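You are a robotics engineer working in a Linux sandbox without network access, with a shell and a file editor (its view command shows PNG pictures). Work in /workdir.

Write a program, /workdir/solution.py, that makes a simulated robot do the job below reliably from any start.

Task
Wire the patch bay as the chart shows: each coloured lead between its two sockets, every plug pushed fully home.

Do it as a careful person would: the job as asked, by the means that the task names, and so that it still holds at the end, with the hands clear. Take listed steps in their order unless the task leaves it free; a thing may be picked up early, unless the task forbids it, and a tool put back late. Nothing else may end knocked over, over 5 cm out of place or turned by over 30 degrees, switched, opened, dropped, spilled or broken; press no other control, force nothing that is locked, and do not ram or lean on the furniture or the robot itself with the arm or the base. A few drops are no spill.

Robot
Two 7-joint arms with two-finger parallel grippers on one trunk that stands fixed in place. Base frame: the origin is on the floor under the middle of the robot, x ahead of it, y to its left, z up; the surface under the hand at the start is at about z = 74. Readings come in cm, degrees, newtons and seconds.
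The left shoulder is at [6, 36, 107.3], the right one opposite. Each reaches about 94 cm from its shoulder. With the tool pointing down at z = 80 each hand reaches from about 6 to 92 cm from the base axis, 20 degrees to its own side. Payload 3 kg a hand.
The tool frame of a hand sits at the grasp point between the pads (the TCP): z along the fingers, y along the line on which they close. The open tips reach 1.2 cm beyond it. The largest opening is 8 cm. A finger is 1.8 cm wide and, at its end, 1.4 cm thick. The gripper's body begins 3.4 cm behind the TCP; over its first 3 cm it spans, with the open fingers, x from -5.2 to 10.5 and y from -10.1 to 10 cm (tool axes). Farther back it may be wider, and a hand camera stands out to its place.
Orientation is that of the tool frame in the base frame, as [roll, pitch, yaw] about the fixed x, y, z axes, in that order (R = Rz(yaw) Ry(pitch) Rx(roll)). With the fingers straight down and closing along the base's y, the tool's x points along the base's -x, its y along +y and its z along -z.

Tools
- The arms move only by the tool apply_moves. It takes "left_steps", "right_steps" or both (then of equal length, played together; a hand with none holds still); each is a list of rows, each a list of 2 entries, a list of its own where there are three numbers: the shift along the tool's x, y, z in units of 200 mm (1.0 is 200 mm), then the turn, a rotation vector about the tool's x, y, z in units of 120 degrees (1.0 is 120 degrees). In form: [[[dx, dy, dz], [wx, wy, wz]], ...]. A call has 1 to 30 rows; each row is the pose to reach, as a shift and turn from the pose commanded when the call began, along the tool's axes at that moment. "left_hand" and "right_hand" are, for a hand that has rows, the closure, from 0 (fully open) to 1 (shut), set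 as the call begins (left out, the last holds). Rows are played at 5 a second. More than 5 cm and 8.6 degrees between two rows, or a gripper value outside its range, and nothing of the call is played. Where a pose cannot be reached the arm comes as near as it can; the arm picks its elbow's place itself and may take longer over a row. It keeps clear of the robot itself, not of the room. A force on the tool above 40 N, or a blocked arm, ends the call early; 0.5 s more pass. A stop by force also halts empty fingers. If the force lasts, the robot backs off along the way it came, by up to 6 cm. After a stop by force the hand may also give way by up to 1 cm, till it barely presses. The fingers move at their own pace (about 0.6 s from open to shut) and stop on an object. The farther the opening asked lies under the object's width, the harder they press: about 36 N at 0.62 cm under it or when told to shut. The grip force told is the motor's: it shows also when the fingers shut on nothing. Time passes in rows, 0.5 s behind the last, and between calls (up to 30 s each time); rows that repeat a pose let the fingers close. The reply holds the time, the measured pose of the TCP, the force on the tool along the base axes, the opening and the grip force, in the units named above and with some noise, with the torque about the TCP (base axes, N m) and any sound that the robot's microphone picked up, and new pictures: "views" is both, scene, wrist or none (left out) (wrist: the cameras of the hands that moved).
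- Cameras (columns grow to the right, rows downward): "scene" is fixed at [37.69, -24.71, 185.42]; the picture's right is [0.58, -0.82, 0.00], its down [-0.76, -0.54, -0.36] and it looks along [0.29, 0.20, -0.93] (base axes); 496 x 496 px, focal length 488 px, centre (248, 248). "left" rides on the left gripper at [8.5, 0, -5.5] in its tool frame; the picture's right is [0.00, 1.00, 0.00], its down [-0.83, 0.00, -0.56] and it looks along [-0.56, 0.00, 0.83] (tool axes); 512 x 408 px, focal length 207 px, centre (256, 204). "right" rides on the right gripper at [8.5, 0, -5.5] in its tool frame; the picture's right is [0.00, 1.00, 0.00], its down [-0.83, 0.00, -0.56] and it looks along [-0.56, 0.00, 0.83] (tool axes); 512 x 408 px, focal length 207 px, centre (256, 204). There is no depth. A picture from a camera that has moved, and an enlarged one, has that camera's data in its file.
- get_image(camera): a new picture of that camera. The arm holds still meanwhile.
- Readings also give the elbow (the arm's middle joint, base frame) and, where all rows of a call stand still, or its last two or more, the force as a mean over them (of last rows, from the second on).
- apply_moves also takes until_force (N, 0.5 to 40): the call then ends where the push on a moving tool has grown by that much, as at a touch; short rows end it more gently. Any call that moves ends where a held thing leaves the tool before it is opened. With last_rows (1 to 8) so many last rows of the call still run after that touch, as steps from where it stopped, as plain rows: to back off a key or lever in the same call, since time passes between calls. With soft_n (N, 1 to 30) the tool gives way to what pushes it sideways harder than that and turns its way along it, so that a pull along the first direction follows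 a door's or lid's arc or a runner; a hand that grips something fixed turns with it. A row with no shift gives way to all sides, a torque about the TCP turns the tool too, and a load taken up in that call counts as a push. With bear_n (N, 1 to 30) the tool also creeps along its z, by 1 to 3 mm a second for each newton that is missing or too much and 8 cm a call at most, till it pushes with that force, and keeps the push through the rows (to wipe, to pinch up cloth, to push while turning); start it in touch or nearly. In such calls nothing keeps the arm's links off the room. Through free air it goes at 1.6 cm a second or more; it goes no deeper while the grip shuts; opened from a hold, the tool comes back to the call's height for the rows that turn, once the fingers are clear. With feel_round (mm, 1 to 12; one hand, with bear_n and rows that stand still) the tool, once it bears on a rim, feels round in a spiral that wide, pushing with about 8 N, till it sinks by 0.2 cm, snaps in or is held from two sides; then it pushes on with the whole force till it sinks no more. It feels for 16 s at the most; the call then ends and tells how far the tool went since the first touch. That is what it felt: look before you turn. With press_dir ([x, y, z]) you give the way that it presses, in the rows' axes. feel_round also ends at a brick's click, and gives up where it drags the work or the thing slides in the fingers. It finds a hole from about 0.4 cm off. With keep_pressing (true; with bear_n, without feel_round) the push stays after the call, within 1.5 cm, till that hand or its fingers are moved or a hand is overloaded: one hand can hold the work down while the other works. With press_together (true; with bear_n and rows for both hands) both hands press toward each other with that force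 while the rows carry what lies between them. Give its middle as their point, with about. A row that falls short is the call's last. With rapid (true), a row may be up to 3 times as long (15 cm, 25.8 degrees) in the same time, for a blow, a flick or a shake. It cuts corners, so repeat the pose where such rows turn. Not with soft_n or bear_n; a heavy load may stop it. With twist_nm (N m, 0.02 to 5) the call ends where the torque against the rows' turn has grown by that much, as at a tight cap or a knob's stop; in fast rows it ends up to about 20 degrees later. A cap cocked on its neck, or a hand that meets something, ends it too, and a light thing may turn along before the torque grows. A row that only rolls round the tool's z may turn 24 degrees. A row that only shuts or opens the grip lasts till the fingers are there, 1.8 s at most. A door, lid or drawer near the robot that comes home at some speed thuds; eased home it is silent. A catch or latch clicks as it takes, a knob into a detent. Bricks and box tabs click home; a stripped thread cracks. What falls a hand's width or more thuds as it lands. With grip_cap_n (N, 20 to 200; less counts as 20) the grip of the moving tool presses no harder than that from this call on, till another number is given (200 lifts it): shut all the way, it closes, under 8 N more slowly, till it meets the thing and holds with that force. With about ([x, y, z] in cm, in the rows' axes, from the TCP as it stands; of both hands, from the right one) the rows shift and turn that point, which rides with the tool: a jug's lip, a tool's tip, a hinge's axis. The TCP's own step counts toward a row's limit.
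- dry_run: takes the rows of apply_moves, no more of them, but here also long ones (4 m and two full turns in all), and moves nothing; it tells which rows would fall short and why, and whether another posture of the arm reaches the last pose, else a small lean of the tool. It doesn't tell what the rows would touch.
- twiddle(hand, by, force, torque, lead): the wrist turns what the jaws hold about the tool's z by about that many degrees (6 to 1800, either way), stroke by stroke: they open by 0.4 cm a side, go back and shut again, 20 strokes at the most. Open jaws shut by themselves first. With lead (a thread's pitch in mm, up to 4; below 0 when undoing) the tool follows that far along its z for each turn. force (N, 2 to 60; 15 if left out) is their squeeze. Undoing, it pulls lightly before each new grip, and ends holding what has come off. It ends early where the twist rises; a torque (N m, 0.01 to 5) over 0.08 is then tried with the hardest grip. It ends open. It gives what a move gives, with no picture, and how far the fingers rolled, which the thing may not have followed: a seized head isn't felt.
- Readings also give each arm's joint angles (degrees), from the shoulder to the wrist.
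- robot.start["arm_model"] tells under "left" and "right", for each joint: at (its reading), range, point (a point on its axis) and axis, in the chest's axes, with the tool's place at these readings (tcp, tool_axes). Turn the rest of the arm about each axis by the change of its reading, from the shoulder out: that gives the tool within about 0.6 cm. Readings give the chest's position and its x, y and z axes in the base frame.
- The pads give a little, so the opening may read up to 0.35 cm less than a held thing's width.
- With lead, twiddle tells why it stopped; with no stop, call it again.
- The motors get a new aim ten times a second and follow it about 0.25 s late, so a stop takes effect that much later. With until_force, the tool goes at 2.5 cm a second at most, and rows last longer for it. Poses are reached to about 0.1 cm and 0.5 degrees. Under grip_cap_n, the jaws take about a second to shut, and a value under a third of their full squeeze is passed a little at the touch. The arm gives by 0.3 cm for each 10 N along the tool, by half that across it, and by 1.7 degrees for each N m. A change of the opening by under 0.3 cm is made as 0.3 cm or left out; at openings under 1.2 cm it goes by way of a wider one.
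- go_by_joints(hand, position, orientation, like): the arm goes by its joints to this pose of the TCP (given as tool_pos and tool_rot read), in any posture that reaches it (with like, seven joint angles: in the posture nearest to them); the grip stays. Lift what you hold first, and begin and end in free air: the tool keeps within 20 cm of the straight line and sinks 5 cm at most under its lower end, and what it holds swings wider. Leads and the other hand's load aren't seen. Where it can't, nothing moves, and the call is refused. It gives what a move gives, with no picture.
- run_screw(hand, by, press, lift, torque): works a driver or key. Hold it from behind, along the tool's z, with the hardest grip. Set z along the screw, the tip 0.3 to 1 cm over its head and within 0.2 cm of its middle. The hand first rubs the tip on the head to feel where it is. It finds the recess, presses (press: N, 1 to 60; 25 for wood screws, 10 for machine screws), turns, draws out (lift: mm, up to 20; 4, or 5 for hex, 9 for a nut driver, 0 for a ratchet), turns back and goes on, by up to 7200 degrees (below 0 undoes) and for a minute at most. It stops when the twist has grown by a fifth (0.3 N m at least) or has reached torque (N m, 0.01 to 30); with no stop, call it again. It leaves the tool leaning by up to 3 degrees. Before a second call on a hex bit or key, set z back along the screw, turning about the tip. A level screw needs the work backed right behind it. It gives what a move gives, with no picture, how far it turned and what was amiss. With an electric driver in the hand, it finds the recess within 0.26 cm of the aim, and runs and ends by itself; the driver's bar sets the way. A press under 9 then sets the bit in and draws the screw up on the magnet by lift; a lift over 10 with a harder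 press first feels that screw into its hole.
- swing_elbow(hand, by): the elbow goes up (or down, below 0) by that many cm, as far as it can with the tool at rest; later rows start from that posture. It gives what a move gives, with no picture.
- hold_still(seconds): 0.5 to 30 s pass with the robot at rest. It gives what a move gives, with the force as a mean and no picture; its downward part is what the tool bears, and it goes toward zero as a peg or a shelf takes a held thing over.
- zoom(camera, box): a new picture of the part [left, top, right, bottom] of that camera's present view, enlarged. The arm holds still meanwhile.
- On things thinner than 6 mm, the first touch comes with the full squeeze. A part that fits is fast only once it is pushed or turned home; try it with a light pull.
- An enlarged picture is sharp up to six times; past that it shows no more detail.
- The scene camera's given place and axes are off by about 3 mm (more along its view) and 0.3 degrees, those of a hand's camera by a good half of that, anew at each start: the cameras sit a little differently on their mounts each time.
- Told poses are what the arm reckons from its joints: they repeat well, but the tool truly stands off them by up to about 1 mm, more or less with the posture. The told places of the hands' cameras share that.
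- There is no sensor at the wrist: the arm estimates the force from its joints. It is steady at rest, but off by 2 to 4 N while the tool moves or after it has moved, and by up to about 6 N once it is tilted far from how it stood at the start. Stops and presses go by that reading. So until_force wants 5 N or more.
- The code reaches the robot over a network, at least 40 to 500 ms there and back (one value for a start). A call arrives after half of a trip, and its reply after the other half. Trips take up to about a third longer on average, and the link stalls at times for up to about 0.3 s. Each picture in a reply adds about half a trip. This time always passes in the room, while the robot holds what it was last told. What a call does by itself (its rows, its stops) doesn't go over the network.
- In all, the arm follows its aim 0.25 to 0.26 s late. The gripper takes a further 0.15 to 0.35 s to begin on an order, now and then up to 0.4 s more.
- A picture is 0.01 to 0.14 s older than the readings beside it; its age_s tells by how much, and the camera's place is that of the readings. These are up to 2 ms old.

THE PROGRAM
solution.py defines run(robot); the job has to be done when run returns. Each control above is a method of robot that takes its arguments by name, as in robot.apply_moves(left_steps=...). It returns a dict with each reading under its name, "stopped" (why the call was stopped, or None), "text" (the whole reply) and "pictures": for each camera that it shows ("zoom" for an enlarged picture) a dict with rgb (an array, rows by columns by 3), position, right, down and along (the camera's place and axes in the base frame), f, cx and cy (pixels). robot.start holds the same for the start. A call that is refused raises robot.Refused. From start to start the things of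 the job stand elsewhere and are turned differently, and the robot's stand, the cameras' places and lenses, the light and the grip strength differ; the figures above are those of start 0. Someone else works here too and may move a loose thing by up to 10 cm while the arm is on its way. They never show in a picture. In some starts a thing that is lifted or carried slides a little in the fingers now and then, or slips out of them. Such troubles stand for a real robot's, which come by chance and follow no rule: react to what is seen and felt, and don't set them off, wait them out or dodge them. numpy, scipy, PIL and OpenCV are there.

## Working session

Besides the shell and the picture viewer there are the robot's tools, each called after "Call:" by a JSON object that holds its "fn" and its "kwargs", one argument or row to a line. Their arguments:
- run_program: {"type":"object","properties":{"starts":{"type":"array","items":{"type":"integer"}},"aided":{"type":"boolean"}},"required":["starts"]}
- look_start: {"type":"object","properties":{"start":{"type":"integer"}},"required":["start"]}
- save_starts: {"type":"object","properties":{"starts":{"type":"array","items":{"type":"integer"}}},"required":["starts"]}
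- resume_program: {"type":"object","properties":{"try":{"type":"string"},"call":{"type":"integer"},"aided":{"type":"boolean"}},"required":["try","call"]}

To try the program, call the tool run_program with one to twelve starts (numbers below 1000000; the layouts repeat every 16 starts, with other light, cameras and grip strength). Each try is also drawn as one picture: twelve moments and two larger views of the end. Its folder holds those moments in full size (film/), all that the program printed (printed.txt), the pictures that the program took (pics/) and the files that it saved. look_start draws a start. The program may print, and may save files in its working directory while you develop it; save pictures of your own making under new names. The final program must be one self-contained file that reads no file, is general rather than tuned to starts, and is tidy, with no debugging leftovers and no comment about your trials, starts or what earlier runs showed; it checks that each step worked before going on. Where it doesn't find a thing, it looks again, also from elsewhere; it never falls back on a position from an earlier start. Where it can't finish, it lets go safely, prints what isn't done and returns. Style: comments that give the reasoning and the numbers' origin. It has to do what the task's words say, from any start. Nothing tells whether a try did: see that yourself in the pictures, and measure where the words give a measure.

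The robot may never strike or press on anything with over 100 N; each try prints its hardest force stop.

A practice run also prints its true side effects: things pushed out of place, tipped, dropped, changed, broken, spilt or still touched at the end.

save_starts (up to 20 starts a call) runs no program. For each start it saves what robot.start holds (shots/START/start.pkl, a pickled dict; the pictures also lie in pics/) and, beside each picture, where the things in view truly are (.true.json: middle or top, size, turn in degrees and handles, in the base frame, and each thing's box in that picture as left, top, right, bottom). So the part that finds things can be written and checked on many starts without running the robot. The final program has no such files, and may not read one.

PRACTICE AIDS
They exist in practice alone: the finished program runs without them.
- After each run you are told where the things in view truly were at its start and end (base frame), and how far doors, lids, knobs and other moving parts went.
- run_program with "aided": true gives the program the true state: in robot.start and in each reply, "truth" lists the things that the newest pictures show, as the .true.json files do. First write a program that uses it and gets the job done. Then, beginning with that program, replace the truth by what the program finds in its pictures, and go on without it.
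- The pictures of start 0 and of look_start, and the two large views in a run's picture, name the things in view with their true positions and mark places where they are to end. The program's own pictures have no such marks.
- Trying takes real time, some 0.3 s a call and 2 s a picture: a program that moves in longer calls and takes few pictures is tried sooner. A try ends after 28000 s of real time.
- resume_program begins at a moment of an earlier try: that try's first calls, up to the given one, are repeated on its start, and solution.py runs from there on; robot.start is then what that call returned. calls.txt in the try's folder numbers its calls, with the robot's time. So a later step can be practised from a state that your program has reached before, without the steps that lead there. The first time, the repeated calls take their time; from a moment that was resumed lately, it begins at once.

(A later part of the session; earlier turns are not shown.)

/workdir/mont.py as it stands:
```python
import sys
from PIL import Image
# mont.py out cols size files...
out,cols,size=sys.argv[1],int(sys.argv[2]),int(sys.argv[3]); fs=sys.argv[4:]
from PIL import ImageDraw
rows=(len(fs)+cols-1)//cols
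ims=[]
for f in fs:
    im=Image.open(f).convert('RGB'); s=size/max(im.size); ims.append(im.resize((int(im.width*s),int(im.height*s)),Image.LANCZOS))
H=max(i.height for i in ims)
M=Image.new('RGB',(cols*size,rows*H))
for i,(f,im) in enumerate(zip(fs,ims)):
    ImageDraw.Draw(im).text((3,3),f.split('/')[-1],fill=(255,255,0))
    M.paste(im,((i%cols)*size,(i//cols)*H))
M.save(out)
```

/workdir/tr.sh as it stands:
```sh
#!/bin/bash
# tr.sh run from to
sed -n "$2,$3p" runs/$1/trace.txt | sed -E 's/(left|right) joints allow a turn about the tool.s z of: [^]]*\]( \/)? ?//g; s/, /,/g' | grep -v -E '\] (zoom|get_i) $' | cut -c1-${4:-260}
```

Call:
{"fn": "run_program", "kwargs": {
  "starts": [52,54,55,12],
  "aided": true
}}

```text
start 52: the program ran to its end; ended at 1755 s after 856 calls; force stops 0; side effects: none; picture: runs/038_start52/film.png
truly, at the start (base frame, cm): red patch lead middle [54.7, 24.6, 74.5]; red plug middle [43.2, 23.1, 74.7], turned 109.0 degrees; red plug middle [44.8, 19.1, 74.7], turned -60.0 degrees; blue patch lead middle [76.1, -48.2, 74.3]; blue plug middle [66.2, -42.5, 74.7], turned 49.0 degrees; blue plug middle [64.5, -46.3, 74.7], turned 62.0 degrees; yellow patch lead middle [58.4, -16.8, 74.3]; yellow plug middle [48.2, -11.1, 74.7], turned -106.0 degrees; yellow plug middle [46.9, -15.0, 74.7], turned 69.0 degrees; green patch lead middle [77.7, 37.2, 74.3]; green plug middle [66.0, 37.8, 74.7], turned 75.0 degrees; green plug middle [66.6, 33.6, 74.7], turned -71.0 degrees; orange patch lead middle [63.8, -21.8, 74.4]; orange plug middle [52.5, -23.4, 74.7], turned -156.0 degrees; orange plug middle [53.1, -26.8, 74.7], turned -73.0 degrees; purple patch lead middle [66.8, 23.9, 74.3]
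truly, at the end (base frame, cm): red patch lead middle [62.3, 22.3, 81.5]; red plug middle [57.3, 16.7, 79.5], turned -3.0 degrees; red plug middle [65.5, 20.3, 79.5], turned 122.0 degrees; blue patch lead middle [59.7, 20.2, 89.5]; blue plug middle [65.3, 16.2, 79.5], turned -119.0 degrees; blue plug middle [57.6, 20.8, 79.5], turned -5.0 degrees; yellow patch lead middle [60.5, 8.5, 82.3]; yellow plug middle [65.0, 12.1, 79.5], turned -102.0 degrees; yellow plug middle [56.5, 4.4, 79.5], turned 57.0 degrees; green patch lead middle [63.6, 7.4, 82.9]; green plug middle [64.7, 8.1, 79.5], turned -87.0 degrees; green plug middle [57.1, 12.6, 79.5], turned 57.0 degrees; orange patch lead middle [59.9, 4.3, 84.3]; orange plug middle [64.5, 4.0, 79.5], turned -2.0 degrees; orange plug middle [56.0, -3.7, 79.5], turned -117.0 degrees; purple patch lead middle [57.7, 6.4, 83.3]

start 54: the program ran to its end; ended at 8599 s after 4056 calls; force stops 5, the hardest at 40 N; side effects: patch bay was pushed out of place; picture: runs/038_start54/film.png
truly, at the start (base frame, cm): red patch lead middle [63.8, 20.3, 74.4]; red plug middle [53.5, 25.8, 74.7], turned 58.0 degrees; red plug middle [52.3, 21.9, 74.7], turned -105.0 degrees; blue patch lead middle [71.5, -37.9, 74.3]; blue plug middle [60.1, -35.6, 74.7], turned 9.0 degrees; blue plug middle [60.0, -39.8, 74.7], turned 80.0 degrees; yellow patch lead middle [66.9, -10.0, 74.3]; yellow plug middle [55.4, -8.3, 74.7], turned -70.0 degrees; yellow plug middle [55.5, -12.4, 74.7], turned 63.0 degrees; green patch lead middle [73.4, 36.7, 74.3]; green plug middle [63.8, 43.4, 74.7], turned 43.0 degrees; green plug middle [62.1, 39.6, 74.7], turned -103.0 degrees; orange patch lead middle [74.6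, -23.5, 74.3]; orange plug middle [62.9, -24.6, 74.7], turned 73.0 degrees; orange plug middle [64.1, -28.6, 74.7], turned 95.0 degrees; purple patch lead middle [64.8, 15.7, 74.4]
truly, at the end (base frame, cm): red patch lead middle [47.5, 6.3, 78.4]; red plug middle [53.0, 14.0, 79.5], turned 46.0 degrees; red plug middle [49.2, 4.0, 74.7], turned 31.0 degrees; blue patch lead middle [55.2, -1.1, 76.3]; blue plug middle [60.7, 4.1, 77.3], turned 86.0 degrees; blue plug middle [45.9, 2.6, 74.7], turned 151.0 degrees; yellow patch lead middle [60.2, 4.0, 77.3]; yellow plug middle [53.5, 6.3, 76.0], turned -79.0 degrees; yellow plug middle [60.2, 3.7, 75.2], turned 37.0 degrees; green patch lead middle [47.3, -2.6, 76.7]; green plug middle [46.3, 7.2, 74.7], turned 103.0 degrees; green plug middle [43.8, -4.9, 74.7], turned 24.0 degrees; orange patch lead middle [54.7, 12.3, 80.7]; orange plug middle [52.0, 4.5, 76.1], turned -148.0 degrees; orange plug middle [53.4, 11.8, 79.7], turned -124.0 degrees; purple patch lead middle [50.3, -0.3, 75.3]
Not done: the blue lead is not plugged into front socket 1.
Not done: the blue lead is not plugged into back socket 2.
Not done: the red lead is not plugged into front socket 2.
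Not done: the red lead is not plugged into back socket 1.
Not done: the green lead is not plugged into front socket 3.
Not done: the green lead is not plugged into back socket 4.
Not done: the purple lead is not plugged into front socket 4.
Not done: the purple lead is not plugged into back socket 6.
Not done: the yellow lead is not plugged into front socket 5.
Not done: the yellow lead is not plugged into back socket 3.
Not done: the orange lead is not plugged into front socket 7.
Not done: the orange lead is not plugged into back socket 5.

start 55: the program ran to its end; ended at 4120 s after 2061 calls; force stops 2, the hardest at 40 N; side effects: patch bay was pushed out of place; picture: runs/038_start55/film.png
truly, at the start (base frame, cm): red patch lead middle [76.6, 31.4, 74.3]; red plug middle [68.1, 39.5, 74.7], turned 13.0 degrees; red plug middle [65.8, 35.9, 74.7], turned -113.0 degrees; blue patch lead middle [74.0, -29.9, 74.3]; blue plug middle [62.5, -29.1, 74.7], turned 17.0 degrees; blue plug middle [62.9, -33.3, 74.7], turned 87.0 degrees; yellow patch lead middle [69.3, -14.8, 74.3]; yellow plug middle [57.8, -12.7, 74.7], turned 73.0 degrees; yellow plug middle [57.8, -16.9, 74.7], turned 79.0 degrees; green patch lead middle [59.5, 41.1, 74.3]; green plug middle [47.8, 41.6, 74.7], turned 72.0 degrees; green plug middle [48.4, 37.4, 74.7], turned -58.0 degrees; orange patch lead middle [73.6, -21.3, 74.3]; orange plug middle [62.0, -20.1, 74.7], turned 62.0 degrees; orange plug middle [62.3, -24.3, 74.7], turned 83.0 degrees; purple patch lead middle [53.8, 10.5, 74.3]
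truly, at the end (base frame, cm): red patch lead middle [49.5, 22.1, 82.5]; red plug middle [43.8, 20.5, 79.5], turned -12.0 degrees; red plug middle [52.6, 22.5, 79.5], turned -39.0 degrees; blue patch lead middle [46.2, 25.5, 81.9]; blue plug middle [44.8, 24.5, 79.5], turned -24.0 degrees; blue plug middle [51.5, 18.5, 79.5], turned 8.0 degrees; yellow patch lead middle [34.4, 0.7, 79.7]; yellow plug middle [40.7, 8.6, 79.5], turned 71.0 degrees; yellow plug middle [37.6, -5.5, 74.7], turned -67.0 degrees; green patch lead middle [43.2, 15.6, 81.9]; green plug middle [42.8, 16.6, 79.5], turned -25.0 degrees; green plug middle [49.5, 10.6, 79.5], turned -175.0 degrees; orange patch lead middle [44.5, -0.6, 82.3]; orange plug middle [38.6, 0.7, 79.5], turned -167.0 degrees; orange plug middle [48.4, 6.6, 79.5], turned -104.0 degrees; purple patch lead middle [46.4, 11.8, 82.8]
Not done: the purple lead is not plugged into front socket 4.
Not done: the yellow lead is not plugged into back socket 3.

start 12: the program ran to its end; ended at 2298 s after 947 calls; force stops 1, the hardest at 40 N; side effects: none; picture: runs/038_start12/film.png
truly, at the start (base frame, cm): red patch lead middle [58.3, 34.3, 74.3]; red plug middle [46.7, 33.6, 74.7], turned -57.0 degrees; red plug middle [47.7, 29.6, 74.7], turned -69.0 degrees; blue patch lead middle [66.3, -37.8, 74.3]; blue plug middle [54.7, -37.6, 74.7], turned 20.0 degrees; blue plug middle [55.4, -41.8, 74.7], turned 90.0 degrees; yellow patch lead middle [58.8, -14.0, 74.3]; yellow plug middle [47.2, -14.3, 74.7], turned 99.0 degrees; yellow plug middle [48.0, -18.4, 74.7], turned 89.0 degrees; green patch lead middle [75.0, 40.8, 74.3]; green plug middle [63.6, 43.6, 74.7], turned 62.0 degrees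; green plug middle [63.4, 39.4, 74.7], turned -81.0 degrees; orange patch lead middle [60.4, -23.9, 74.3]; orange plug middle [48.8, -24.6, 74.7], turned 71.0 degrees; orange plug middle [49.8, -28.7, 74.7], turned 93.0 degrees; purple patch lead middle [58.0, 21.8, 74.3]
truly, at the end (base frame, cm): red patch lead middle [63.0, 16.8, 82.7]; red plug middle [67.7, 14.2, 79.5], turned -61.0 degrees; red plug middle [59.7, 10.2, 79.5], turned -100.0 degrees; blue patch lead middle [61.4, 8.0, 81.7]; blue plug middle [67.6, 10.1, 79.5], turned -39.0 degrees; blue plug middle [59.7, 14.3, 79.5], turned -4.0 degrees; yellow patch lead middle [67.8, 2.8, 82.9]; yellow plug middle [67.6, 6.0, 79.5], turned -84.0 degrees; yellow plug middle [59.6, -2.1, 79.5], turned -74.0 degrees; green patch lead middle [65.9, 8.6, 83.0]; green plug middle [67.6, 1.9, 79.6], turned -102.0 degrees; green plug middle [59.6, 6.1, 79.5], turned 1.0 degrees; orange patch lead middle [61.7, -1.9, 84.2]; orange plug middle [67.6, -2.2, 79.5], turned -167.0 degrees; orange plug middle [59.5, -10.3, 79.5], turned 59.0 degrees; purple patch lead middle [61.2, -4.6, 82.2]
Not done: the green plug in back socket 4 seems not to be fully home.
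```

```bash
cd /workdir; cat > lg2.sh <<'E'
#!/bin/bash
# lg2.sh run from to : cycles, troubles, and bay jumps
python - "$@" <<'PY'
import re, sys, numpy as np
run=sys.argv[1]; a=int(sys.argv[2]); b=int(sys.argv[3]); last=None
for l in open('runs/%s/log.txt' % run):
    l=l.rstrip()
    m=re.match(r'\[(\d+) ',l)
    if not m: print(l); continue
    n=int(m.group(1)); show=False
    if ' bay [' in l:
        v=np.array([float(x) for x in l.split('bay [')[1].split(']')[0].split()])
        show = last is not None and (np.abs(v-last)[:2].max()>0.8 or abs(v[3]-last[3])>2)
        last=v
    elif re.search('=====|TROUBLE|HOOKED|UNSAFE|inject|soft|seated grip|drawn|grip (barrel|cord)|feel',l): show=True
    if show and a<=n<=b: print(l[:150])
PY
E
chmod +x lg2.sh; ./lg2.sh 038_start54 0 620
```

```text
[14 16s] ===== yellow (-1, 5)
[22 36s] grip barrel [ 56.48 -12.38  75.32   1.23   0.     0.  ] 0.0 2.9 touched False 75.35
[37 56s] RECOVER drawn [ 0.08 -0.03  0.1   0.08 -0.22 -0.1 ] [-2.  -1.5  1. ]
[42 68s] ===== yellow (-1, 5)
[59 114s] RECOVER inject ('show', False, 'raise')
[59 114s] TROUBLE injected raise
[65 130s] ===== yellow (-1, 5)
[99 205s] feel [ 0.01 -0.07 -4.01  0.    1.1  -0.2 ] depth 3.27 True stopped in row 3 (right hand): it sank and bears again, or i 1.33
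[105 217s] ===== yellow (1, 3)
[121 253s] RECOVER inject ('show', True, 'raise')
[121 253s] TROUBLE injected raise
[126 266s] ===== yellow (1, 3)
[134 282s] TROUBLE the yellow plug is not where it was
[135 284s] ===== yellow (1, 3)
[145 304s] grip barrel [  38.23   35.83   75.32 -132.      0.      0.  ] 0.0 2.9 touched True 75.69
[145 304s] TROUBLE something is in the way of the yellow plug
[146 307s] ===== yellow (1, 3)
[153 324s] grip cord [  35.72   32.28   75.34 -134.72    0.      0.  ] 0.0 1.9 touched True 75.68
[165 352s] RECOVER seated grip (-1, 5) [-0.   -0.04  0.02  0.04  0.    0.1 ] 0.0
[171 364s] ===== yellow (-1, 5)
[178 378s] TROUBLE something is in the way of the yellow plug
[179 380s] ===== yellow (-1, 5)
[185 394s] TROUBLE the yellow plug is not where it was
[186 396s] ===== yellow (-1, 5)
[195 410s] TROUBLE something is in the way of the yellow plug
[196 413s] ===== yellow (-1, 5)
[205 427s] TROUBLE the yellow plug is not where it was
[206 429s] ===== purple (-1, 4)
[209 434s] TROUBLE no purple plug was found that the fingers can get at
[210 436s] ===== red (-1, 2)
[218 453s] TROUBLE something is in the way of the red plug
[219 455s] ===== red (-1, 2)
[226 468s] TROUBLE something is in the way of the red plug
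[227 471s] ===== red (-1, 2)
[234 480s] TROUBLE no red plug was found that the fingers can get at
[235 482s] ===== orange (-1, 7)
[244 500s] RECOVER inject ('hang', False, 'drop')
[246 502s] TROUBLE injected drop
[246 502s] ===== orange (-1, 7)
[268 546s] TROUBLE the bay can't be made out
[274 561s] ===== orange (-1, 7)
[297 616s] TROUBLE the bay can't be made out
[303 630s] ===== orange (-1, 7)
[326 682s] TROUBLE the bay can't be made out
[332 697s] ===== green (-1, 3)
[340 712s] TROUBLE something is in the way of the green plug
[341 715s] ===== green (-1, 3)
[361 756s] bay [61.14 10.83 79.65  3.52 -0.58 -1.97] 4
[363 760s] TROUBLE the bay can't be made out
[369 776s] ===== green (-1, 3)
[391 822s] bay [56.85 14.56 79.7   3.93  0.25 -3.55] 4
[391 822s] TROUBLE the bay can't be made out
[397 838s] ===== green (-1, 3)
[419 887s] bay [60.87 14.77 79.66  3.53 -0.38 -2.96] 3
[421 890s] bay [61.1  10.74 79.88  3.38 -0.58 -2.34] 4
[421 890s] TROUBLE the bay can't be made out
[426 905s] ===== blue (-1, 1)
[447 950s] bay [70.83  2.59 79.11  2.26  0.16  0.64] 0
[449 953s] bay [60.9  14.95 79.49  3.46 -0.49 -4.29] 3
[449 953s] TROUBLE the bay can't be made out
[455 969s] ===== blue (-1, 1)
[464 994s] grip cord [ 43.01   2.8   75.35 230.28   0.     0.  ] 0.5 1.1 touched False 75.51
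[472 1016s] ===== blue (-1, 1)
[493 1068s] bay [61.1  10.83 79.38  3.36 -1.13 -0.89] 3
[495 1071s] TROUBLE the bay can't be made out
[501 1087s] ===== blue (-1, 1)
[525 1147s] bay [60.89 14.96 79.5   3.39 -0.57 -4.42] 3
[525 1147s] TROUBLE the bay can't be made out
[531 1162s] ===== yellow (-1, 5)
[535 1172s] TROUBLE no yellow plug was found that the fingers can get at
[536 1174s] ===== purple (-1, 4)
[539 1180s] TROUBLE no purple plug was found that the fingers can get at
[540 1182s] ===== red (-1, 2)
[548 1194s] TROUBLE no red plug was found that the fingers can get at
[549 1195s] ===== orange (-1, 7)
[569 1237s] bay [70.83  2.59 79.11  2.26  0.16  0.64] 0
[571 1240s] TROUBLE the bay can't be made out
[577 1255s] ===== orange (-1, 7)
[600 1308s] TROUBLE the bay can't be made out
[606 1323s] ===== orange (-1, 7)
```

```bash
cd /workdir && ./tr.sh 038_start54 117 147 150; awk '/^\[121 /,/^\[146 /' runs/038_start54/log.txt | cut -c1-170; ls runs/038_start54/c1[2-4]*jpg | tr '\n' ' '
```

```text
[117 243.7s] apply | l [56.1,6.7,108.1,-90.1,-44.8,-0.3] w2.13 F[-1,0,1] J[12,0,10,124,56,52,-104] | r [56.0,0.6,97.0,89.5,-45.1,-0.0] w0.53 F[-2,-1,-
[118 246.3s] apply | l [56.0,4.1,99.5,-89.5,-45.1,0.7] w2.13 F[-2,0,1] J[14,9,12,125,63,44,-112] 
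[119 247.6s] apply | l [56.0,4.1,99.5,-89.5,-45.1,0.6] w1.29 F[-1,0,0] J[14,9,12,125,63,44,-112] 
[120 249.1s] apply | r [56.0,0.6,97.0,89.5,-45.0,0.0] w5.00 F[1,0,-1] J[-42,50,75,127,-18,19,-56] 
[121 252.9s] apply | l [56.1,5.6,100.0,-0.3,-0.3,0.1] w1.29 F[0,-1,0] J[30,10,1,116,0,53,31] | r [56.1,-8.4,95.9,90.5,-45.0,0.2] w5.00 F[-2,1,0] J[-58
[122 256.8s] apply | r [56.1,-27.8,99.4,-0.3,0.1,0.1] w5.00 F[-1,-1,-2] J[-99,4,109,132,-5,49,13] 
[123 259.5s] apply | l [48.9,-1.6,84.6,0.5,39.9,-0.4] w1.29 F[-1,1,-1] J[29,41,6,93,18,81,27] | r [46.0,-36.1,101.0,45.1,-0.1,-0.2] w5.00 F[-1,0,1] J[
[124 262.8s] apply | l [49.0,-1.6,78.6,0.2,40.2,-0.1] w1.29 F[-1,0,-1] J[29,48,6,91,17,77,26] 
[125 264.1s] apply | l [49.0,-1.6,78.6,0.3,40.2,-0.1] w5.00 F[-1,0,-1] J[29,48,6,91,17,77,26] 
[126 266.3s] apply | l [49.0,-1.6,101.0,0.0,0.2,0.1] w5.00 F[0,0,0] J[37,8,4,118,0,54,42] 
[127 269.3s] go_by | l [46.0,35.9,100.6,-44.7,-0.4,-0.2] w5.08 F[4,-9,-5] J[-11,-22,12,151,6,50,-49] 
[128 273.8s] go_by | r [46.0,-36.0,101.0,45.2,0.3,-0.0] w5.00 F[1,0,0] J[-12,-21,12,150,5,51,-49] 
[129 275.9s] apply | r [43.0,-11.6,96.1,-0.3,-0.3,-0.2] w2.13 F[-1,1,0] J[-6,-11,40,146,10,42,26] 
[131 277.8s] apply | r [44.0,-7.4,96.0,-0.1,0.3,0.1] w2.13 F[0,2,0] J[-6,-4,44,140,4,43,34] 
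[133 281.6s] apply | l [46.0,45.7,101.1,-45.2,-0.2,0.1] w5.08 F[1,-7,-5] J[-17,-19,3,149,2,50,-60] | r [53.3,15.8,87.6,60.6,-0.3,0.2] w2.13 F[-2,-2,0]
[135 283.9s] apply | r [53.3,15.8,98.0,60.6,-0.3,0.2] w2.13 F[1,0,0] J[14,40,44,86,-30,66,3] 
[136 286.8s] go_by | r [46.0,-36.0,101.0,45.2,0.0,-0.1] w2.13 F[-1,2,0] J[-11,-22,11,151,5,51,-49] 
[137 287.9s] go_by | l [46.0,36.0,101.0,-45.1,0.0,-0.1] w5.00 F[2,0,1] J[-10,-22,10,151,5,51,-49] heard: thud
[138 290.9s] apply | r [53.4,7.3,96.0,-0.2,0.0,-0.0] w2.13 F[-3,0,0] J[13,26,33,104,-17,55,54] 
[140 293.9s] apply | l [46.0,46.5,101.0,-44.8,0.0,-0.2] w5.00 F[2,0,0] J[-16,-19,1,148,0,50,-60] | r [42.0,16.6,96.0,-0.2,-0.1,-0.0] w2.13 F[0,-1,1] J
[142 298.8s] apply | l [39.5,37.3,85.8,-132.3,-0.2,0.1] w2.10 F[0,0,0] J[4,-8,-8,168,-3,20,-133] | r [46.1,-36.0,101.0,45.2,0.1,-0.1] w2.13 F[-1,0,0] 
[144 300.7s] apply | l [38.2,35.8,80.4,-131.7,0.3,0.0] w2.80 F[0,1,1] J[8,4,-7,169,2,7,-133] 
[145 304.4s] apply | l [38.2,35.9,75.7,-132.0,-0.1,0.0] w2.80 F[0,0,3] J[1,17,1,166,6,-3,-136] stopped in row 15 (left hand): the force on the tool ch
[146 307.1s] apply | l [38.2,35.8,97.9,-132.0,-0.1,0.0] w2.80 F[0,0,0] J[4,-34,-5,166,-3,48,-129] 
[147 309.9s] go_by | l [46.0,36.0,101.0,-45.0,0.1,-0.1] w2.80 F[1,-1,1] J[-11,-21,11,151,5,51,-49] 
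[121 253s] RECOVER inject ('show', True, 'raise')
[121 253s] TROUBLE injected raise
[126 266s] ===== yellow (1, 3)
[130 276s] found right []
[132 278s] found right [([54.3, 17.3, 76.5, 240.6, 0.0], 0.49)]
[132 278s] cost 36.4 left pin [54.25 17.31 76.5 ]
[132 278s] cost 33.3 left barrel [54.25 17.31 76.5 ]
[132 278s] cost 35.4 left cord [54.25 17.31 76.5 ]
[132 278s] cost 14.8 right pin [54.25 17.31 76.5 ]
[132 278s] cost 34.4 right barrel [54.25 17.31 76.5 ]
[132 278s] cost 36.7 right cord [54.25 17.31 76.5 ]
[134 282s] fixed [ 52.03  14.34  79.44 235.67 -20.45] 0.030777304
[134 282s] TROUBLE the yellow plug is not where it was
[135 284s] ===== yellow (1, 3)
[139 291s] found right []
[141 294s] found right [([38.3, 36.0, 74.7, 48.0, 0.0], 0.68)]
[141 294s] cost 32.1 left pin [38.31 35.96 74.7 ]
[141 294s] cost 25.2 left barrel [38.31 35.96 74.7 ]
[141 294s] cost 30.0 left cord [38.31 35.96 74.7 ]
[141 294s] cost 33.5 right cord [38.31 35.96 74.7 ]
[143 299s] fixed [38.23 35.83 74.91 48.   -0.95] 0.7
[145 304s] grip barrel [  38.23   35.83   75.32 -132.      0.      0.  ] 0.0 2.9 touched True 75.69
[145 304s] TROUBLE something is in the way of the yellow plug
[146 307s] ===== yellow (1, 3)
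runs/038_start54/c1206_zoom.jpg runs/038_start54/c1208_zoom.jpg runs/038_start54/c1214_zoom.jpg runs/038_start54/c1216_zoom.jpg runs/038_start54/c1218_zoom.jpg runs/038_start54/c1220_zoom.jpg runs/038_start54/c1222_zoom.jpg runs/038_start54/c1224_zoom.jpg runs/038_start54/c1226_zoom.jpg runs/038_start54/c1228_zoom.jpg runs/038_start54/c1230_zoom.jpg runs/038_start54/c1232_zoom.jpg runs/038_start54/c1235_zoom.jpg runs/038_start54/c1243_zoom.jpg runs/038_start54/c1245_zoom.jpg runs/038_start54/c1247_zoom.jpg runs/038_start54/c1249_zoom.jpg runs/038_start54/c1251_zoom.jpg runs/038_start54/c1253_zoom.jpg runs/038_start54/c1255_zoom.jpg runs/038_start54/c1257_zoom.jpg runs/038_start54/c1259_zoom.jpg runs/038_start54/c1261_zoom.jpg runs/038_start54/c1263_zoom.jpg runs/038_start54/c1271_zoom.jpg runs/038_start54/c1274_zoom.jpg runs/038_start54/c1280_zoom.jpg runs/038_start54/c1284_zoom.jpg runs/038_start54/c1286_zoom.jpg runs/038_start54/c1288_zoom.jpg runs/038_start54/c1290_zoom.jpg runs/038_start54/c1292_zoom.jpg runs/038_start54/c1294_zoom.jpg runs/038_start54/c1296_zoom.jpg runs/038_start54/c1298_zoom.jpg runs/038_start54/c1300_zoom.jpg runs/038_start54/c1302_zoom.jpg runs/038_start54/c1304_zoom.jpg runs/038_start54/c130_zoom.jpg runs/038_start54/c1310_zoom.jpg runs/038_start54/c1312_zoom.jpg runs/038_start54/c1314_zoom.jpg runs/038_start54/c1316_zoom.jpg runs/038_start54/c1318_zoom.jpg runs/038_start54/c1320_zoom.jpg runs/038_start54/c1322_zoom.jpg runs/038_start54/c1324_zoom.jpg runs/038_start54/c1326_zoom.jpg runs/038_start54/c1328_zoom.jpg runs/038_start54/c132_zoom.jpg runs/038_start54/c1330_zoom.jpg runs/038_start54/c1338_zoom.jpg runs/038_start54/c1340_zoom.jpg runs/038_start54/c1342_zoom.jpg runs/038_start54/c1344_zoom.jpg runs/038_start54/c1346_zoom.jpg runs/038_start54/c1348_zoom.jpg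 runs/038_start54/c134_zoom.jpg runs/038_start54/c1350_zoom.jpg runs/038_start54/c1352_zoom.jpg runs/038_start54/c1354_zoom.jpg runs/038_start54/c1356_zoom.jpg runs/038_start54/c1358_zoom.jpg runs/038_start54/c1364_zoom.jpg runs/038_start54/c1366_zoom.jpg runs/038_start54/c1368_zoom.jpg runs/038_start54/c1370_zoom.jpg runs/038_start54/c1372_zoom.jpg runs/038_start54/c1374_zoom.jpg runs/038_start54/c1376_zoom.jpg runs/038_start54/c1378_zoom.jpg runs/038_start54/c1380_zoom.jpg runs/038_start54/c1382_zoom.jpg runs/038_start54/c1384_zoom.jpg runs/038_start54/c1390_zoom.jpg runs/038_start54/c1395_zoom.jpg runs/038_start54/c1397_zoom.jpg runs/038_start54/c1399_zoom.jpg runs/038_start54/c139_zoom.jpg runs/038_start54/c1403_zoom.jpg runs/038_start54/c1406_zoom.jpg runs/038_start54/c1413_zoom.jpg runs/038_start54/c1419_zoom.jpg runs/038_start54/c141_zoom.jpg runs/038_start54/c1421_right.jpg runs/038_start54/c1423_right.jpg runs/038_start54/c1433_zoom.jpg runs/038_start54/c1436_zoom.jpg runs/038_start54/c143_zoom.jpg runs/038_start54/c1443_zoom.jpg runs/038_start54/c1449_zoom.jpg runs/038_start54/c1451_right.jpg runs/038_start54/c1453_right.jpg runs/038_start54/c1463_zoom.jpg runs/038_start54/c1466_zoom.jpg runs/038_start54/c1473_zoom.jpg runs/038_start54/c1479_zoom.jpg runs/038_start54/c1489_zoom.jpg runs/038_start54/c1492_zoom.jpg runs/038_start54/c1499_zoom.jpg runs/038_start54/c149_zoom.jpg 
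```

```bash
cd /workdir && python mont.py v/a.png 3 420 runs/038_start54/c116_zoom.jpg runs/038_start54/c130_zoom.jpg runs/038_start54/c132_zoom.jpg runs/038_start54/c134_zoom.jpg runs/038_start54/c139_zoom.jpg runs/038_start54/c141_zoom.jpg; ./lg2.sh 038_start55 0 760
```

```text
[14 14s] ===== purple (-1, 4)
[22 35s] grip barrel [ 43.95  14.52  75.32 -32.99   0.     0.  ] 0.0 2.9 touched False 75.25
[40 54s] RECOVER drawn [-0.21 -0.11  0.1   0.13 -0.32  0.12] [-1.4  0.8 -1.9]
[45 67s] ===== purple (-1, 4)
[62 111s] RECOVER inject ('show', False, 'raise')
[62 111s] TROUBLE injected raise
[68 127s] ===== purple (-1, 4)
[93 189s] feel [ 0.05  0.   -3.81  0.2  -0.5  -0.3 ] depth 3.09 True stopped in row 3 (left hand): it sank and bears again, or is 1.32
[99 200s] ===== purple (1, 6)
[115 232s] RECOVER inject ('show', True, 'raise')
[115 232s] TROUBLE injected raise
[120 245s] ===== purple (1, 6)
[141 290s] feel [ 0.18  0.01 -3.7  -0.1  -0.9   0.1 ] depth 3.06 True stopped in row 3 (right hand): it sank and bears again, or i 1.3
[144 294s] HOOKED level 5 0 [65.4  -2.26 84.39 -0.3  -0.3   0.3 ] [ 0.3  0.8 -0.5]
[148 301s] ===== yellow (-1, 5)
[157 319s] RECOVER inject ('hang', False, 'drop')
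[159 321s] TROUBLE injected drop
[159 321s] ===== yellow (-1, 5)
[181 368s] feel [ 0.04 -0.02 -3.84  0.1   0.1  -0.6 ] depth 3.12 True stopped in row 3 (left hand): it sank and bears again, or is 1.32
[187 379s] ===== yellow (1, 3)
[196 397s] RECOVER inject ('stage', True, 'drop')
[198 399s] TROUBLE injected drop
[200 404s] ===== yellow (1, 3)
[221 446s] feel [-0.06  0.09 -3.78  0.1  -0.9  -0.  ] depth 3.12 True stopped in row 3 (left hand): it sank and bears again, or is 1.27
[227 457s] ===== orange (-1, 7)
[235 475s] grip cord [ 67.28 -23.99  75.32   4.38   0.     0.  ] 0.65 1.1 touched False 75.34
[242 492s] ===== orange (-1, 7)
[259 536s] RECOVER inject ('over', False, 'drop')
[262 541s] TROUBLE injected drop
[266 546s] ===== orange (-1, 7)
[289 598s] feel [ 0.06 -0.03 -3.94  0.4   0.7  -0.4 ] depth 3.24 True stopped in row 3 (right hand): it sank and bears again, or i 1.27
[295 610s] ===== orange (1, 5)
[305 631s] RECOVER inject ('both', True, 'raise')
[309 639s] TROUBLE injected raise
[316 656s] ===== orange (1, 5)
[337 697s] feel [ 0.01  0.03 -3.97 -0.7   2.3   0.5 ] depth 3.17 True stopped in row 3 (left hand): it sank and bears again, or is 1.3
[343 709s] ===== green (-1, 3)
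[354 732s] RECOVER inject ('both', False, 'raise')
[358 740s] TROUBLE injected raise
[366 761s] ===== green (-1, 3)
[388 816s] feel [ 0.13  0.04 -3.88 -0.1  -0.4  -0.1 ] depth 3.14 True stopped in row 3 (left hand): it sank and bears again, or is 1.3
[394 827s] ===== green (1, 4)
[410 863s] RECOVER inject ('over', True, 'drop')
[413 868s] TROUBLE injected drop
[417 874s] ===== green (1, 4)
[429 895s] TROUBLE the green plug is not where it was
[433 901s] ===== green (1, 4)
[440 916s] TROUBLE the green plug is not where it was
[444 923s] ===== green (1, 4)
[452 941s] grip barrel [ 63.91   4.72  80.31 161.83   0.     0.  ] 3.18 2.9 touched False 80.73
[464 967s] RECOVER seated grip (-1, 3) [-0.03  0.    0.06  0.22  0.1   0.1 ] 1.32
[467 975s] HOOKED 5 0 [61.91  9.84 91.52 -0.3   0.    0.1 ] [-0.8  0.9 -4.1]
[471 981s] HOOKED 5 35 [61.9   9.84 91.39 34.6   0.    0.2 ] [ 0.4  1.  -3.4]
[475 987s] HOOKED 0 45 [57.1   9.93 87.95 44.7   0.1  -0.1 ] [ 4.8  2.  -3.5]
[479 994s] HOOKED 5 -35 [ 61.88   9.92  91.58 -35.2   -0.     0.2 ] [-0.8  0.7 -2.5]
[483 1001s] HOOKED 0 -45 [ 57.11  10.01  88.49 -44.8    0.3    0.1 ] [ 3.6  1.  -3.8]
[486 1006s] HOOKED level 8 0 [64.25  9.67 86.24 -3.    0.4   0.1 ] [-2.3  2.6 -1. ]
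[488 1010s] HOOKED 8 0 [60.66  9.83 91.19 -1.5   0.2   0.2 ] [ 0.7  0.4 -4.1]
[491 1014s] HOOKED level -4 0 [56.21  9.89 86.22 -0.9   0.3  -0.3 ] [ 0.9  1.1 -1.8]
[493 1017s] HOOKED -4 0 [56.75  9.91 88.03 -1.    0.1   0.1 ] [ 4.   1.6 -3. ]
[497 1021s] HOOKED 0 0 [57.06  9.98 88.12  0.2   0.1   0.2 ] [ 0.7  1.5 -1.5]
[499 1022s] TROUBLE the left hand is caught in a cord
[501 1028s] HOOKED 5 0 [61.85  9.73 91.6  -0.8   0.3   0.2 ] [-0.5  1.5 -3.3]
[505 1034s] HOOKED 5 35 [61.78  9.73 91.31 34.2   0.4  -0.1 ] [-1.7  2.6 -4.5]
[509 1040s] HOOKED 0 45 [56.99  9.83 87.59 44.5   0.3  -0.1 ] [ 6.1  1.8 -3.7]
[513 1047s] HOOKED 5 -35 [ 61.73   9.78  91.54 -35.6    0.1    0.1 ] [-1.2  1.4 -3.8]
[516 1051s] HOOKED level 0 -45 [ 57.02   9.72  86.27 -45.3   -0.5   -0.2 ] [-0.5  1.2 -1. ]
[518 1054s] HOOKED 0 -45 [ 56.99   9.89  88.33 -22.9    0.1   -0.1 ] [ 4.6  1.9 -2.5]
[521 1058s] HOOKED level 8 0 [ 60.51   9.7   86.31 -12.4   -0.2   -0.2 ] [-2.6  1.1 -0.7]
[523 1061s] HOOKED 8 0 [58.71  9.74 90.16 -6.3  -0.1   0.2 ] [ 3.2  2.1 -4.6]
[526 1065s] HOOKED level -4 0 [56.02  9.85 86.33 -3.6   0.1  -0.1 ] [ 2.2  1.9 -0.8]
[528 1067s] HOOKED -4 0 [56.56  9.86 87.79 -2.1   0.    0.  ] [ 3.1  2.1 -1.9]
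[532 1071s] HOOKED 0 0 [56.9   9.87 87.92 -0.7   0.    0.  ] [ 2.3  0.9 -1.6]
[534 1072s] UNSAFE the left hand is caught in a cord
[535 1073s] ===== green (-1, 3)
[557 1128s] feel [ 0.17  0.05 -3.86 -0.5   0.    0.3 ] depth 3.12 True stopped in row 3 (left hand): it sank and bears again, or is 1.32
[563 1139s] ===== green (1, 4)
[569 1154s] TROUBLE the green plug is not where it was
[573 1160s] ===== green (1, 4)
[579 1172s] TROUBLE the green plug is not where it was
[583 1179s] ===== green (1, 4)
[587 1186s] TROUBLE no green plug was found that the fingers can get at
[595 1200s] RECOVER seated grip (-1, 3) [-0.07  0.03  0.04 -0.1  -0.2   0.1 ] 1.32
[598 1208s] HOOKED 5 0 [61.93  9.91 90.15 -0.4  -0.2   0.1 ] [-1.6  0.1 -1.4]
[602 1214s] HOOKED 5 35 [62.01  9.98 90.27 34.7   0.    0.1 ] [-0.9  1.3 -2.6]
[608 1223s] bay [ 54.5   11.68  78.93 -10.5    0.13  -0.24] 20
[616 1243s] feel [ 0.18 -0.01 -3.37 -0.2   0.3   0.4 ] depth 2.72 False stopped in row 3 (left hand): it sank and bears again, or is 1.32
[617 1248s] soft [ 0.17 -0.01 -4.18 -0.1  -1.4   1.6 ] depth 3.53 True 1.32
[623 1260s] ===== red (-1, 2)
[645 1306s] feel [ 0.12  0.05 -3.81 -0.2  -0.1   0.4 ] depth 3.1 True stopped in row 3 (right hand): it sank and bears again, or i 1.3
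[651 1318s] ===== red (1, 1)
[659 1338s] grip barrel [ 35.51  31.65  75.32 -67.82   0.     0.  ] 0.0 2.9 touched False 75.41
[664 1350s] ===== red (1, 1)
[671 1362s] grip barrel [ 37.11  35.34  75.32 -48.92   0.     0.  ] 0.0 2.9 touched False 75.38
[676 1374s] ===== red (1, 1)
[683 1386s] grip barrel [ 37.54  35.46  75.32 -48.84   0.     0.  ] 0.0 2.9 touched False 75.33
[688 1397s] ===== red (1, 1)
[695 1410s] grip barrel [ 37.73  34.53  75.32 -59.89   0.     0.  ] 0.0 2.9 touched False 75.3
[706 1429s] RECOVER seated grip (-1, 2) [ 0.05  0.06  0.1  -0.17 -0.1  -0.  ] 1.3
[719 1460s] feel [ 0.09 -0.1  -3.83  0.    0.3  -0.  ] depth 3.19 True stopped in row 3 (left hand): it sank and bears again, or is 1.27
[725 1471s] ===== red (1, 1)
[732 1484s] grip barrel [ 39.75  31.2   75.62 -60.77   0.     0.  ] 0.0 2.9 touched False 75.6
[737 1496s] ===== red (1, 1)
[744 1508s] grip barrel [ 38.06  34.68  75.32 -45.58   0.     0.  ] 0.0 2.9 touched False 75.34
[749 1518s] ===== red (1, 1)
[756 1530s] grip barrel [ 37.52  34.99  75.32 -46.16   0.     0.  ] 0.0 2.9 touched False 75.38
```

View /workdir/v/a.png

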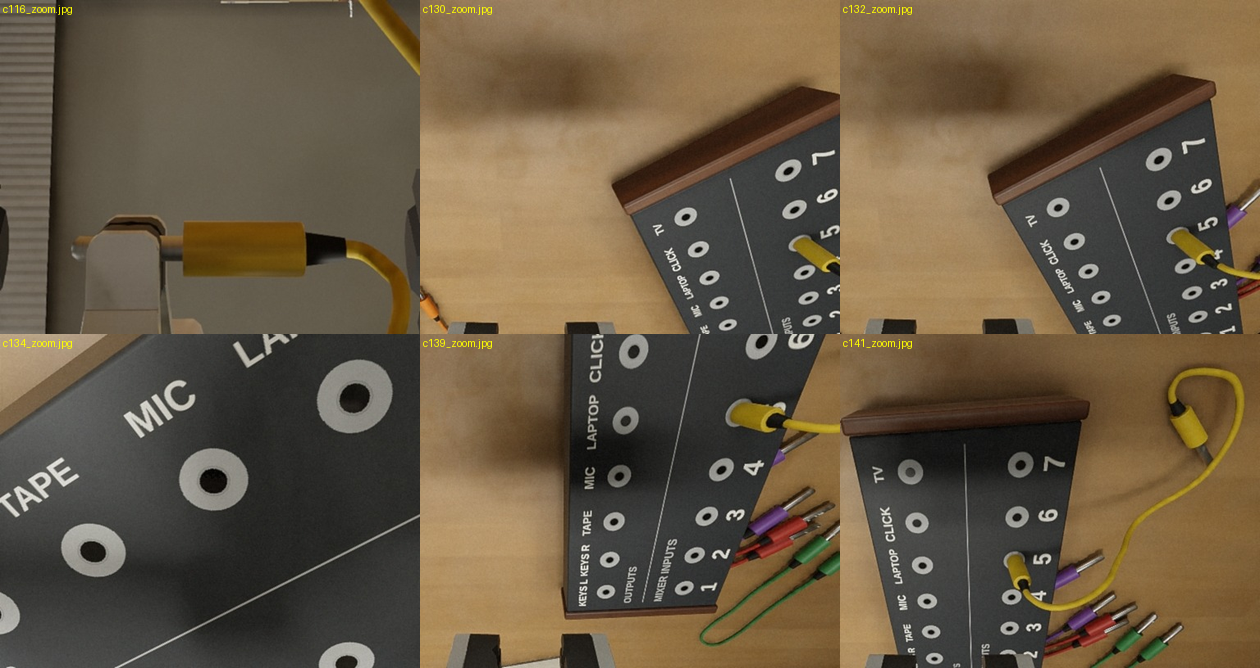

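```bash
cd /workdir && ./lg2.sh 038_start12 0 1000 | grep -v "feel.*True" | cut -c1-125; grep CHECK runs/038_start12/log.txt | grep -o "(1, 4): [^]]*]"
```

```text
[16 23s] ===== yellow (-1, 5)
[24 46s] grip barrel [ 48.92 -18.26  75.32  11.54   0.     0.  ] 0.0 2.9 touched False 75.32
[42 71s] RECOVER drawn [ 0.23 -0.09 -0.19  0.34  0.19  0.2 ] [-0.3 -1.7 -1.1]
[47 83s] ===== yellow (-1, 5)
[64 134s] RECOVER inject ('show', False, 'raise')
[64 134s] TROUBLE injected raise
[70 152s] ===== yellow (-1, 5)
[98 224s] HOOKED level 5 0 [60.95 -2.24 84.58 -0.3   0.1   0.2 ] [-3.3 -0.8 -1.1]
[100 227s] HOOKED 5 0 [60.25 -2.16 85.14 -0.4   0.1   0.2 ] [-0.8 -0.5  0.1]
[103 231s] HOOKED level 5 35 [62.6  -2.21 84.7  19.6   0.3   0.2 ] [-3.   0.3 -1.1]
[107 239s] ===== yellow (1, 3)
[123 281s] RECOVER inject ('show', True, 'raise')
[123 281s] TROUBLE injected raise
[128 296s] ===== yellow (1, 3)
[159 357s] TROUBLE the right hand missed the yellow plug's barrel
[162 367s] UNSAFE stopped in row 7 (left hand): the held thing left the tool; the commanded pose is now the measured one
[163 368s] ===== yellow (1, 3)
[183 424s] feel [ 0.37  0.09 -5.06  1.1  -1.9  -0.1 ] depth 4.33 False stopped in row 3 (left hand): it sank and bears again,
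[184 429s] soft [ 0.32 -0.02 -5.44  1.1  -2.5   0.3 ] depth 4.72 False 1.29
[195 452s] RECOVER seated grip (1, 3) [-0.02  0.01  0.09 -0.2   0.3  -0.2 ] 0.0
[201 465s] ===== yellow (1, 3)
[232 539s] ===== purple (-1, 4)
[240 560s] grip barrel [49.25 18.01 75.31 17.99 -8.    0.  ] 0.32 2.9 touched False 75.32
[254 583s] RECOVER drawn [ 0.05  0.04  0.11 -0.03  0.29 -0.1 ] [-0.9 -0.8  0.8]
[259 596s] ===== purple (-1, 4)
[269 627s] RECOVER inject ('hang', False, 'drop')
[271 630s] TROUBLE injected drop
[271 630s] ===== purple (-1, 4)
[278 645s] grip barrel [43.52  2.7  75.32  0.56  0.    0.  ] 1.86 2.0 touched False 75.38
[286 673s] ===== purple (-1, 4)
[315 750s] ===== purple (1, 6)
[325 773s] RECOVER inject ('stage', True, 'drop')
[327 776s] TROUBLE injected drop
[329 781s] ===== purple (1, 6)
[356 843s] ===== orange (-1, 7)
[373 888s] RECOVER inject ('over', False, 'drop')
[376 894s] TROUBLE injected drop
[380 901s] ===== orange (-1, 7)
[408 971s] ===== orange (1, 5)
[420 1008s] RECOVER inject ('both', True, 'raise')
[424 1017s] TROUBLE injected raise
[431 1037s] ===== orange (1, 5)
[457 1097s] ===== red (-1, 2)
[468 1128s] RECOVER inject ('both', False, 'raise')
[472 1137s] TROUBLE injected raise
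[480 1160s] ===== red (-1, 2)
[492 1195s] TROUBLE the red plug has shifted in the fingers
[499 1215s] ===== red (-1, 2)
[512 1252s] TROUBLE the red plug has shifted in the fingers
[519 1272s] ===== red (-1, 2)
[532 1309s] TROUBLE the red plug has shifted in the fingers
[539 1328s] ===== blue (-1, 1)
[568 1398s] ===== blue (1, 2)
[584 1439s] RECOVER inject ('over', True, 'drop')
[587 1445s] TROUBLE injected drop
[591 1451s] ===== blue (1, 2)
[603 1480s] TROUBLE the blue plug is not where it was
[607 1488s] ===== blue (1, 2)
[616 1511s] grip cord [  62.79   11.23   80.68 -214.9     0.      0.  ] 0.0 1.9 touched False 80.73
[618 1516s] TROUBLE stopped in row 12 (left hand): the held thing left the tool; the commanded pose is now the measured one
[619 1517s] ===== blue (1, 2)
[626 1536s] grip barrel [ 63.15   8.7   80.49 120.63   0.     0.  ] 0.78 2.9 touched False 80.5
[628 1540s] TROUBLE apply_moves was refused: row 1 steps farther than a row can; nothing moved
[640 1568s] RECOVER seated grip (-1, 1) [-0.01  0.04 -0.03  0.01  0.2  -0.3 ] 1.29
[659 1614s] ===== blue (1, 2)
[685 1674s] ===== green (-1, 3)
[708 1734s] feel [ 0.01  0.05 -3.08 -0.1   1.    1.5 ] depth 2.38 False stopped in row 3 (right hand): it sank and bears agai
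[709 1739s] soft [ 0.04  0.01 -3.84 -0.2  -1.5   0.  ] depth 3.13 True 1.33
[715 1752s] ===== green (1, 4)
[741 1815s] ===== red (-1, 2)
[770 1896s] ===== red (1, 1)
[791 1950s] feel [ 0.05  0.04 -3.56 -0.4   0.5  -0.4 ] depth 2.86 False stopped in row 3 (left hand): it sank and bears again
[792 1953s] soft [ 0.08  0.07 -4.02 -9.7  -0.2   0.8 ] depth 3.32 True 1.31
[822 2022s] RECOVER seated grip (-1, 3) [ 0.13  0.03  0.2  -0.11  0.1  -0.  ] 1.29
[827 2037s] HOOKED 5 0 [64.66  6.07 86.48 -1.1   0.1   0.3 ] [-3.7 -0.3 -3.3]
[831 2043s] HOOKED 5 35 [64.85  6.17 86.88 34.    0.1  -0.  ] [-1.8 -0.4 -1.1]
[834 2048s] HOOKED level 0 45 [60.08  6.41 85.03 43.7  -0.3   0.  ] [ 3.1 -1.1 -1.4]
[836 2051s] HOOKED 0 45 [59.88  6.25 85.61 21.4  -0.2   0.2 ] [ 3.4 -3.3 -4.2]
[840 2058s] HOOKED 5 -35 [ 64.31   6.19  86.43 -36.6    0.3    0.3 ] [-3.8  0.2 -1.8]
[844 2065s] HOOKED 0 -45 [ 59.87   6.33  86.8  -45.9   -0.1    0.  ] [ 0.3 -1.2 -2.6]
[847 2071s] HOOKED level 8 0 [66.1   6.05 84.98 -9.2   0.1  -0.  ] [-3.1 -1.  -0.7]
[849 2075s] HOOKED 8 0 [63.09  6.19 87.68 -5.2   0.    0.1 ] [-0.8 -0.4 -2.4]
[861 2101s] RECOVER seated grip (1, 4) [ 0.15 -0.03  0.66 -0.18 -0.1  -0.  ] 1.29
[891 2168s] RECOVER seated grip (1, 3) [ 0.06  0.02 -0.01  0.11  0.3   0.  ] 1.33
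[921 2240s] RECOVER seated grip (1, 4) [ 0.03 -0.09  0.2  -0.38  0.    0.2 ] 1.48
(1, 4): [0.14]
(1, 4): [0.12]
(1, 4): [0.16, 0.16]
(1, 4): [0.16, 0.24]
```

```bash
cd /workdir && ./lg2.sh 038_start52 0 1000 | grep -v "feel.*True" | cut -c1-125; grep -h "TROUBLE" runs/02[89]*/log.txt runs/03[0-5]*/log.txt | sed 's/.*TROUBLE//' | cut -c1-60 | sort | uniq -c | sort -rn | head -20
```

```text
[14 15s] ===== yellow (-1, 5)
[22 35s] grip barrel [ 47.91 -15.4   75.32 -20.46   0.     0.  ] 0.0 2.9 touched False 75.3
[29 43s] bay [66.73 -3.   79.19  2.11  0.1  -1.  ] 22
[40 55s] RECOVER drawn [-0.39  0.14 -0.12 -2.09  0.2   0.57] [ 0.2 -0.7 -0.6]
[45 66s] ===== yellow (-1, 5)
[62 112s] RECOVER inject ('show', False, 'raise')
[62 112s] TROUBLE injected raise
[68 128s] ===== yellow (-1, 5)
[97 199s] ===== yellow (1, 3)
[113 232s] RECOVER inject ('show', True, 'raise')
[113 232s] TROUBLE injected raise
[118 246s] ===== yellow (1, 3)
[145 302s] ===== orange (-1, 7)
[166 335s] RECOVER drawn [ 0.08 -0.02  0.03 -0.12  0.12  0.42] [ 0.1  0.6 -1.1]
[171 346s] ===== orange (-1, 7)
[181 374s] RECOVER inject ('hang', False, 'drop')
[183 376s] TROUBLE injected drop
[183 376s] ===== orange (-1, 7)
[196 405s] TROUBLE the orange cord is caught
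[196 405s] ===== orange (-1, 7)
[203 418s] grip barrel [48.78 15.89 75.32  9.46  0.    0.  ] 0.0 2.9 touched False 75.28
[215 434s] RECOVER drawn [ 0.05 -0.13  0.15  0.13  0.4   0.18] [-0.8  0.5  0.6]
[220 446s] ===== red (-1, 2)
[247 503s] ===== red (1, 1)
[256 520s] RECOVER inject ('stage', True, 'drop')
[258 522s] TROUBLE injected drop
[260 527s] ===== red (1, 1)
[287 581s] ===== purple (-1, 4)
[305 622s] RECOVER inject ('over', False, 'drop')
[308 627s] TROUBLE injected drop
[312 633s] ===== purple (-1, 4)
[341 702s] ===== purple (1, 6)
[351 722s] RECOVER inject ('both', True, 'raise')
[355 729s] TROUBLE injected raise
[362 746s] ===== purple (1, 6)
[389 800s] ===== green (-1, 3)
[401 829s] RECOVER inject ('both', False, 'raise')
[405 837s] TROUBLE injected raise
[413 856s] ===== green (-1, 3)
[442 924s] ===== green (1, 4)
[458 955s] RECOVER inject ('over', True, 'drop')
[461 960s] TROUBLE injected drop
[465 966s] ===== green (1, 4)
[480 994s] TROUBLE the green plug is not where it was
[484 1001s] ===== green (1, 4)
[494 1021s] TROUBLE the green plug is not where it was
[498 1027s] ===== green (1, 4)
[520 1066s] TROUBLE the green plug is not where it was
[531 1090s] RECOVER seated grip (-1, 3) [ 0.2  -0.03  0.48 -0.07 -0.3   0.3 ] 1.53
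[533 1094s] HOOKED level 5 0 [65.18  0.82 86.3   3.4   0.    0.  ] [-0.7  2.1  3.3]
[545 1131s] feel [-0.17  0.34 -1.12  0.2  -0.4   0.7 ] depth 0.43 False None 1.29
[562 1172s] ===== green (1, 4)
[573 1188s] TROUBLE the green plug is not where it was
[577 1194s] ===== green (1, 4)
[585 1210s] TROUBLE the green plug is not where it was
[589 1216s] ===== green (1, 4)
[594 1225s] TROUBLE the green plug is not where it was
[598 1232s] ===== green (1, 4)
[606 1248s] TROUBLE the green plug is not where it was
[616 1266s] RECOVER seated grip (-1, 3) [-0.    0.04  0.11  0.04  0.    0.  ] 1.3
[635 1305s] ===== green (1, 4)
[657 1337s] TROUBLE the green plug is not where it was
[659 1340s] ===== green (1, 4)
[686 1391s] bay [60.76  8.23 79.01 -3.74  0.12 -0.2 ] 10
[694 1413s] ===== blue (-1, 1)
[722 1478s] ===== blue (1, 2)
[749 1537s] ===== orange (-1, 7)
[763 1566s] TROUBLE the orange cord is caught
[763 1566s] ===== orange (-1, 7)
[771 1582s] grip barrel [46.36 -6.48 75.32  9.16  0.    0.  ] 0.0 2.9 touched False 75.3
[785 1600s] RECOVER drawn [ 0.01  0.04  0.12 -0.12  0.17  0.02] [-1.3  2.7 -1.6]
[790 1612s] ===== orange (-1, 7)
[820 1683s] ===== orange (1, 5)
     47  no yellow plug was found that the fingers can get at
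      5  something is in the way of the purple plug
      1  the purple plug is not where it was
      1  the orange cord is caught
      1  the fingers missed the purple plug's pin
      1  the fingers missed the purple plug's cord
      1  the fingers missed the orange plug's cord
      1  the fingers missed the orange plug's barrel
      1  something is in the way of the red plug
      1  something is in the way of the orange plug
      1  no purple plug was found that the fingers can get at
```

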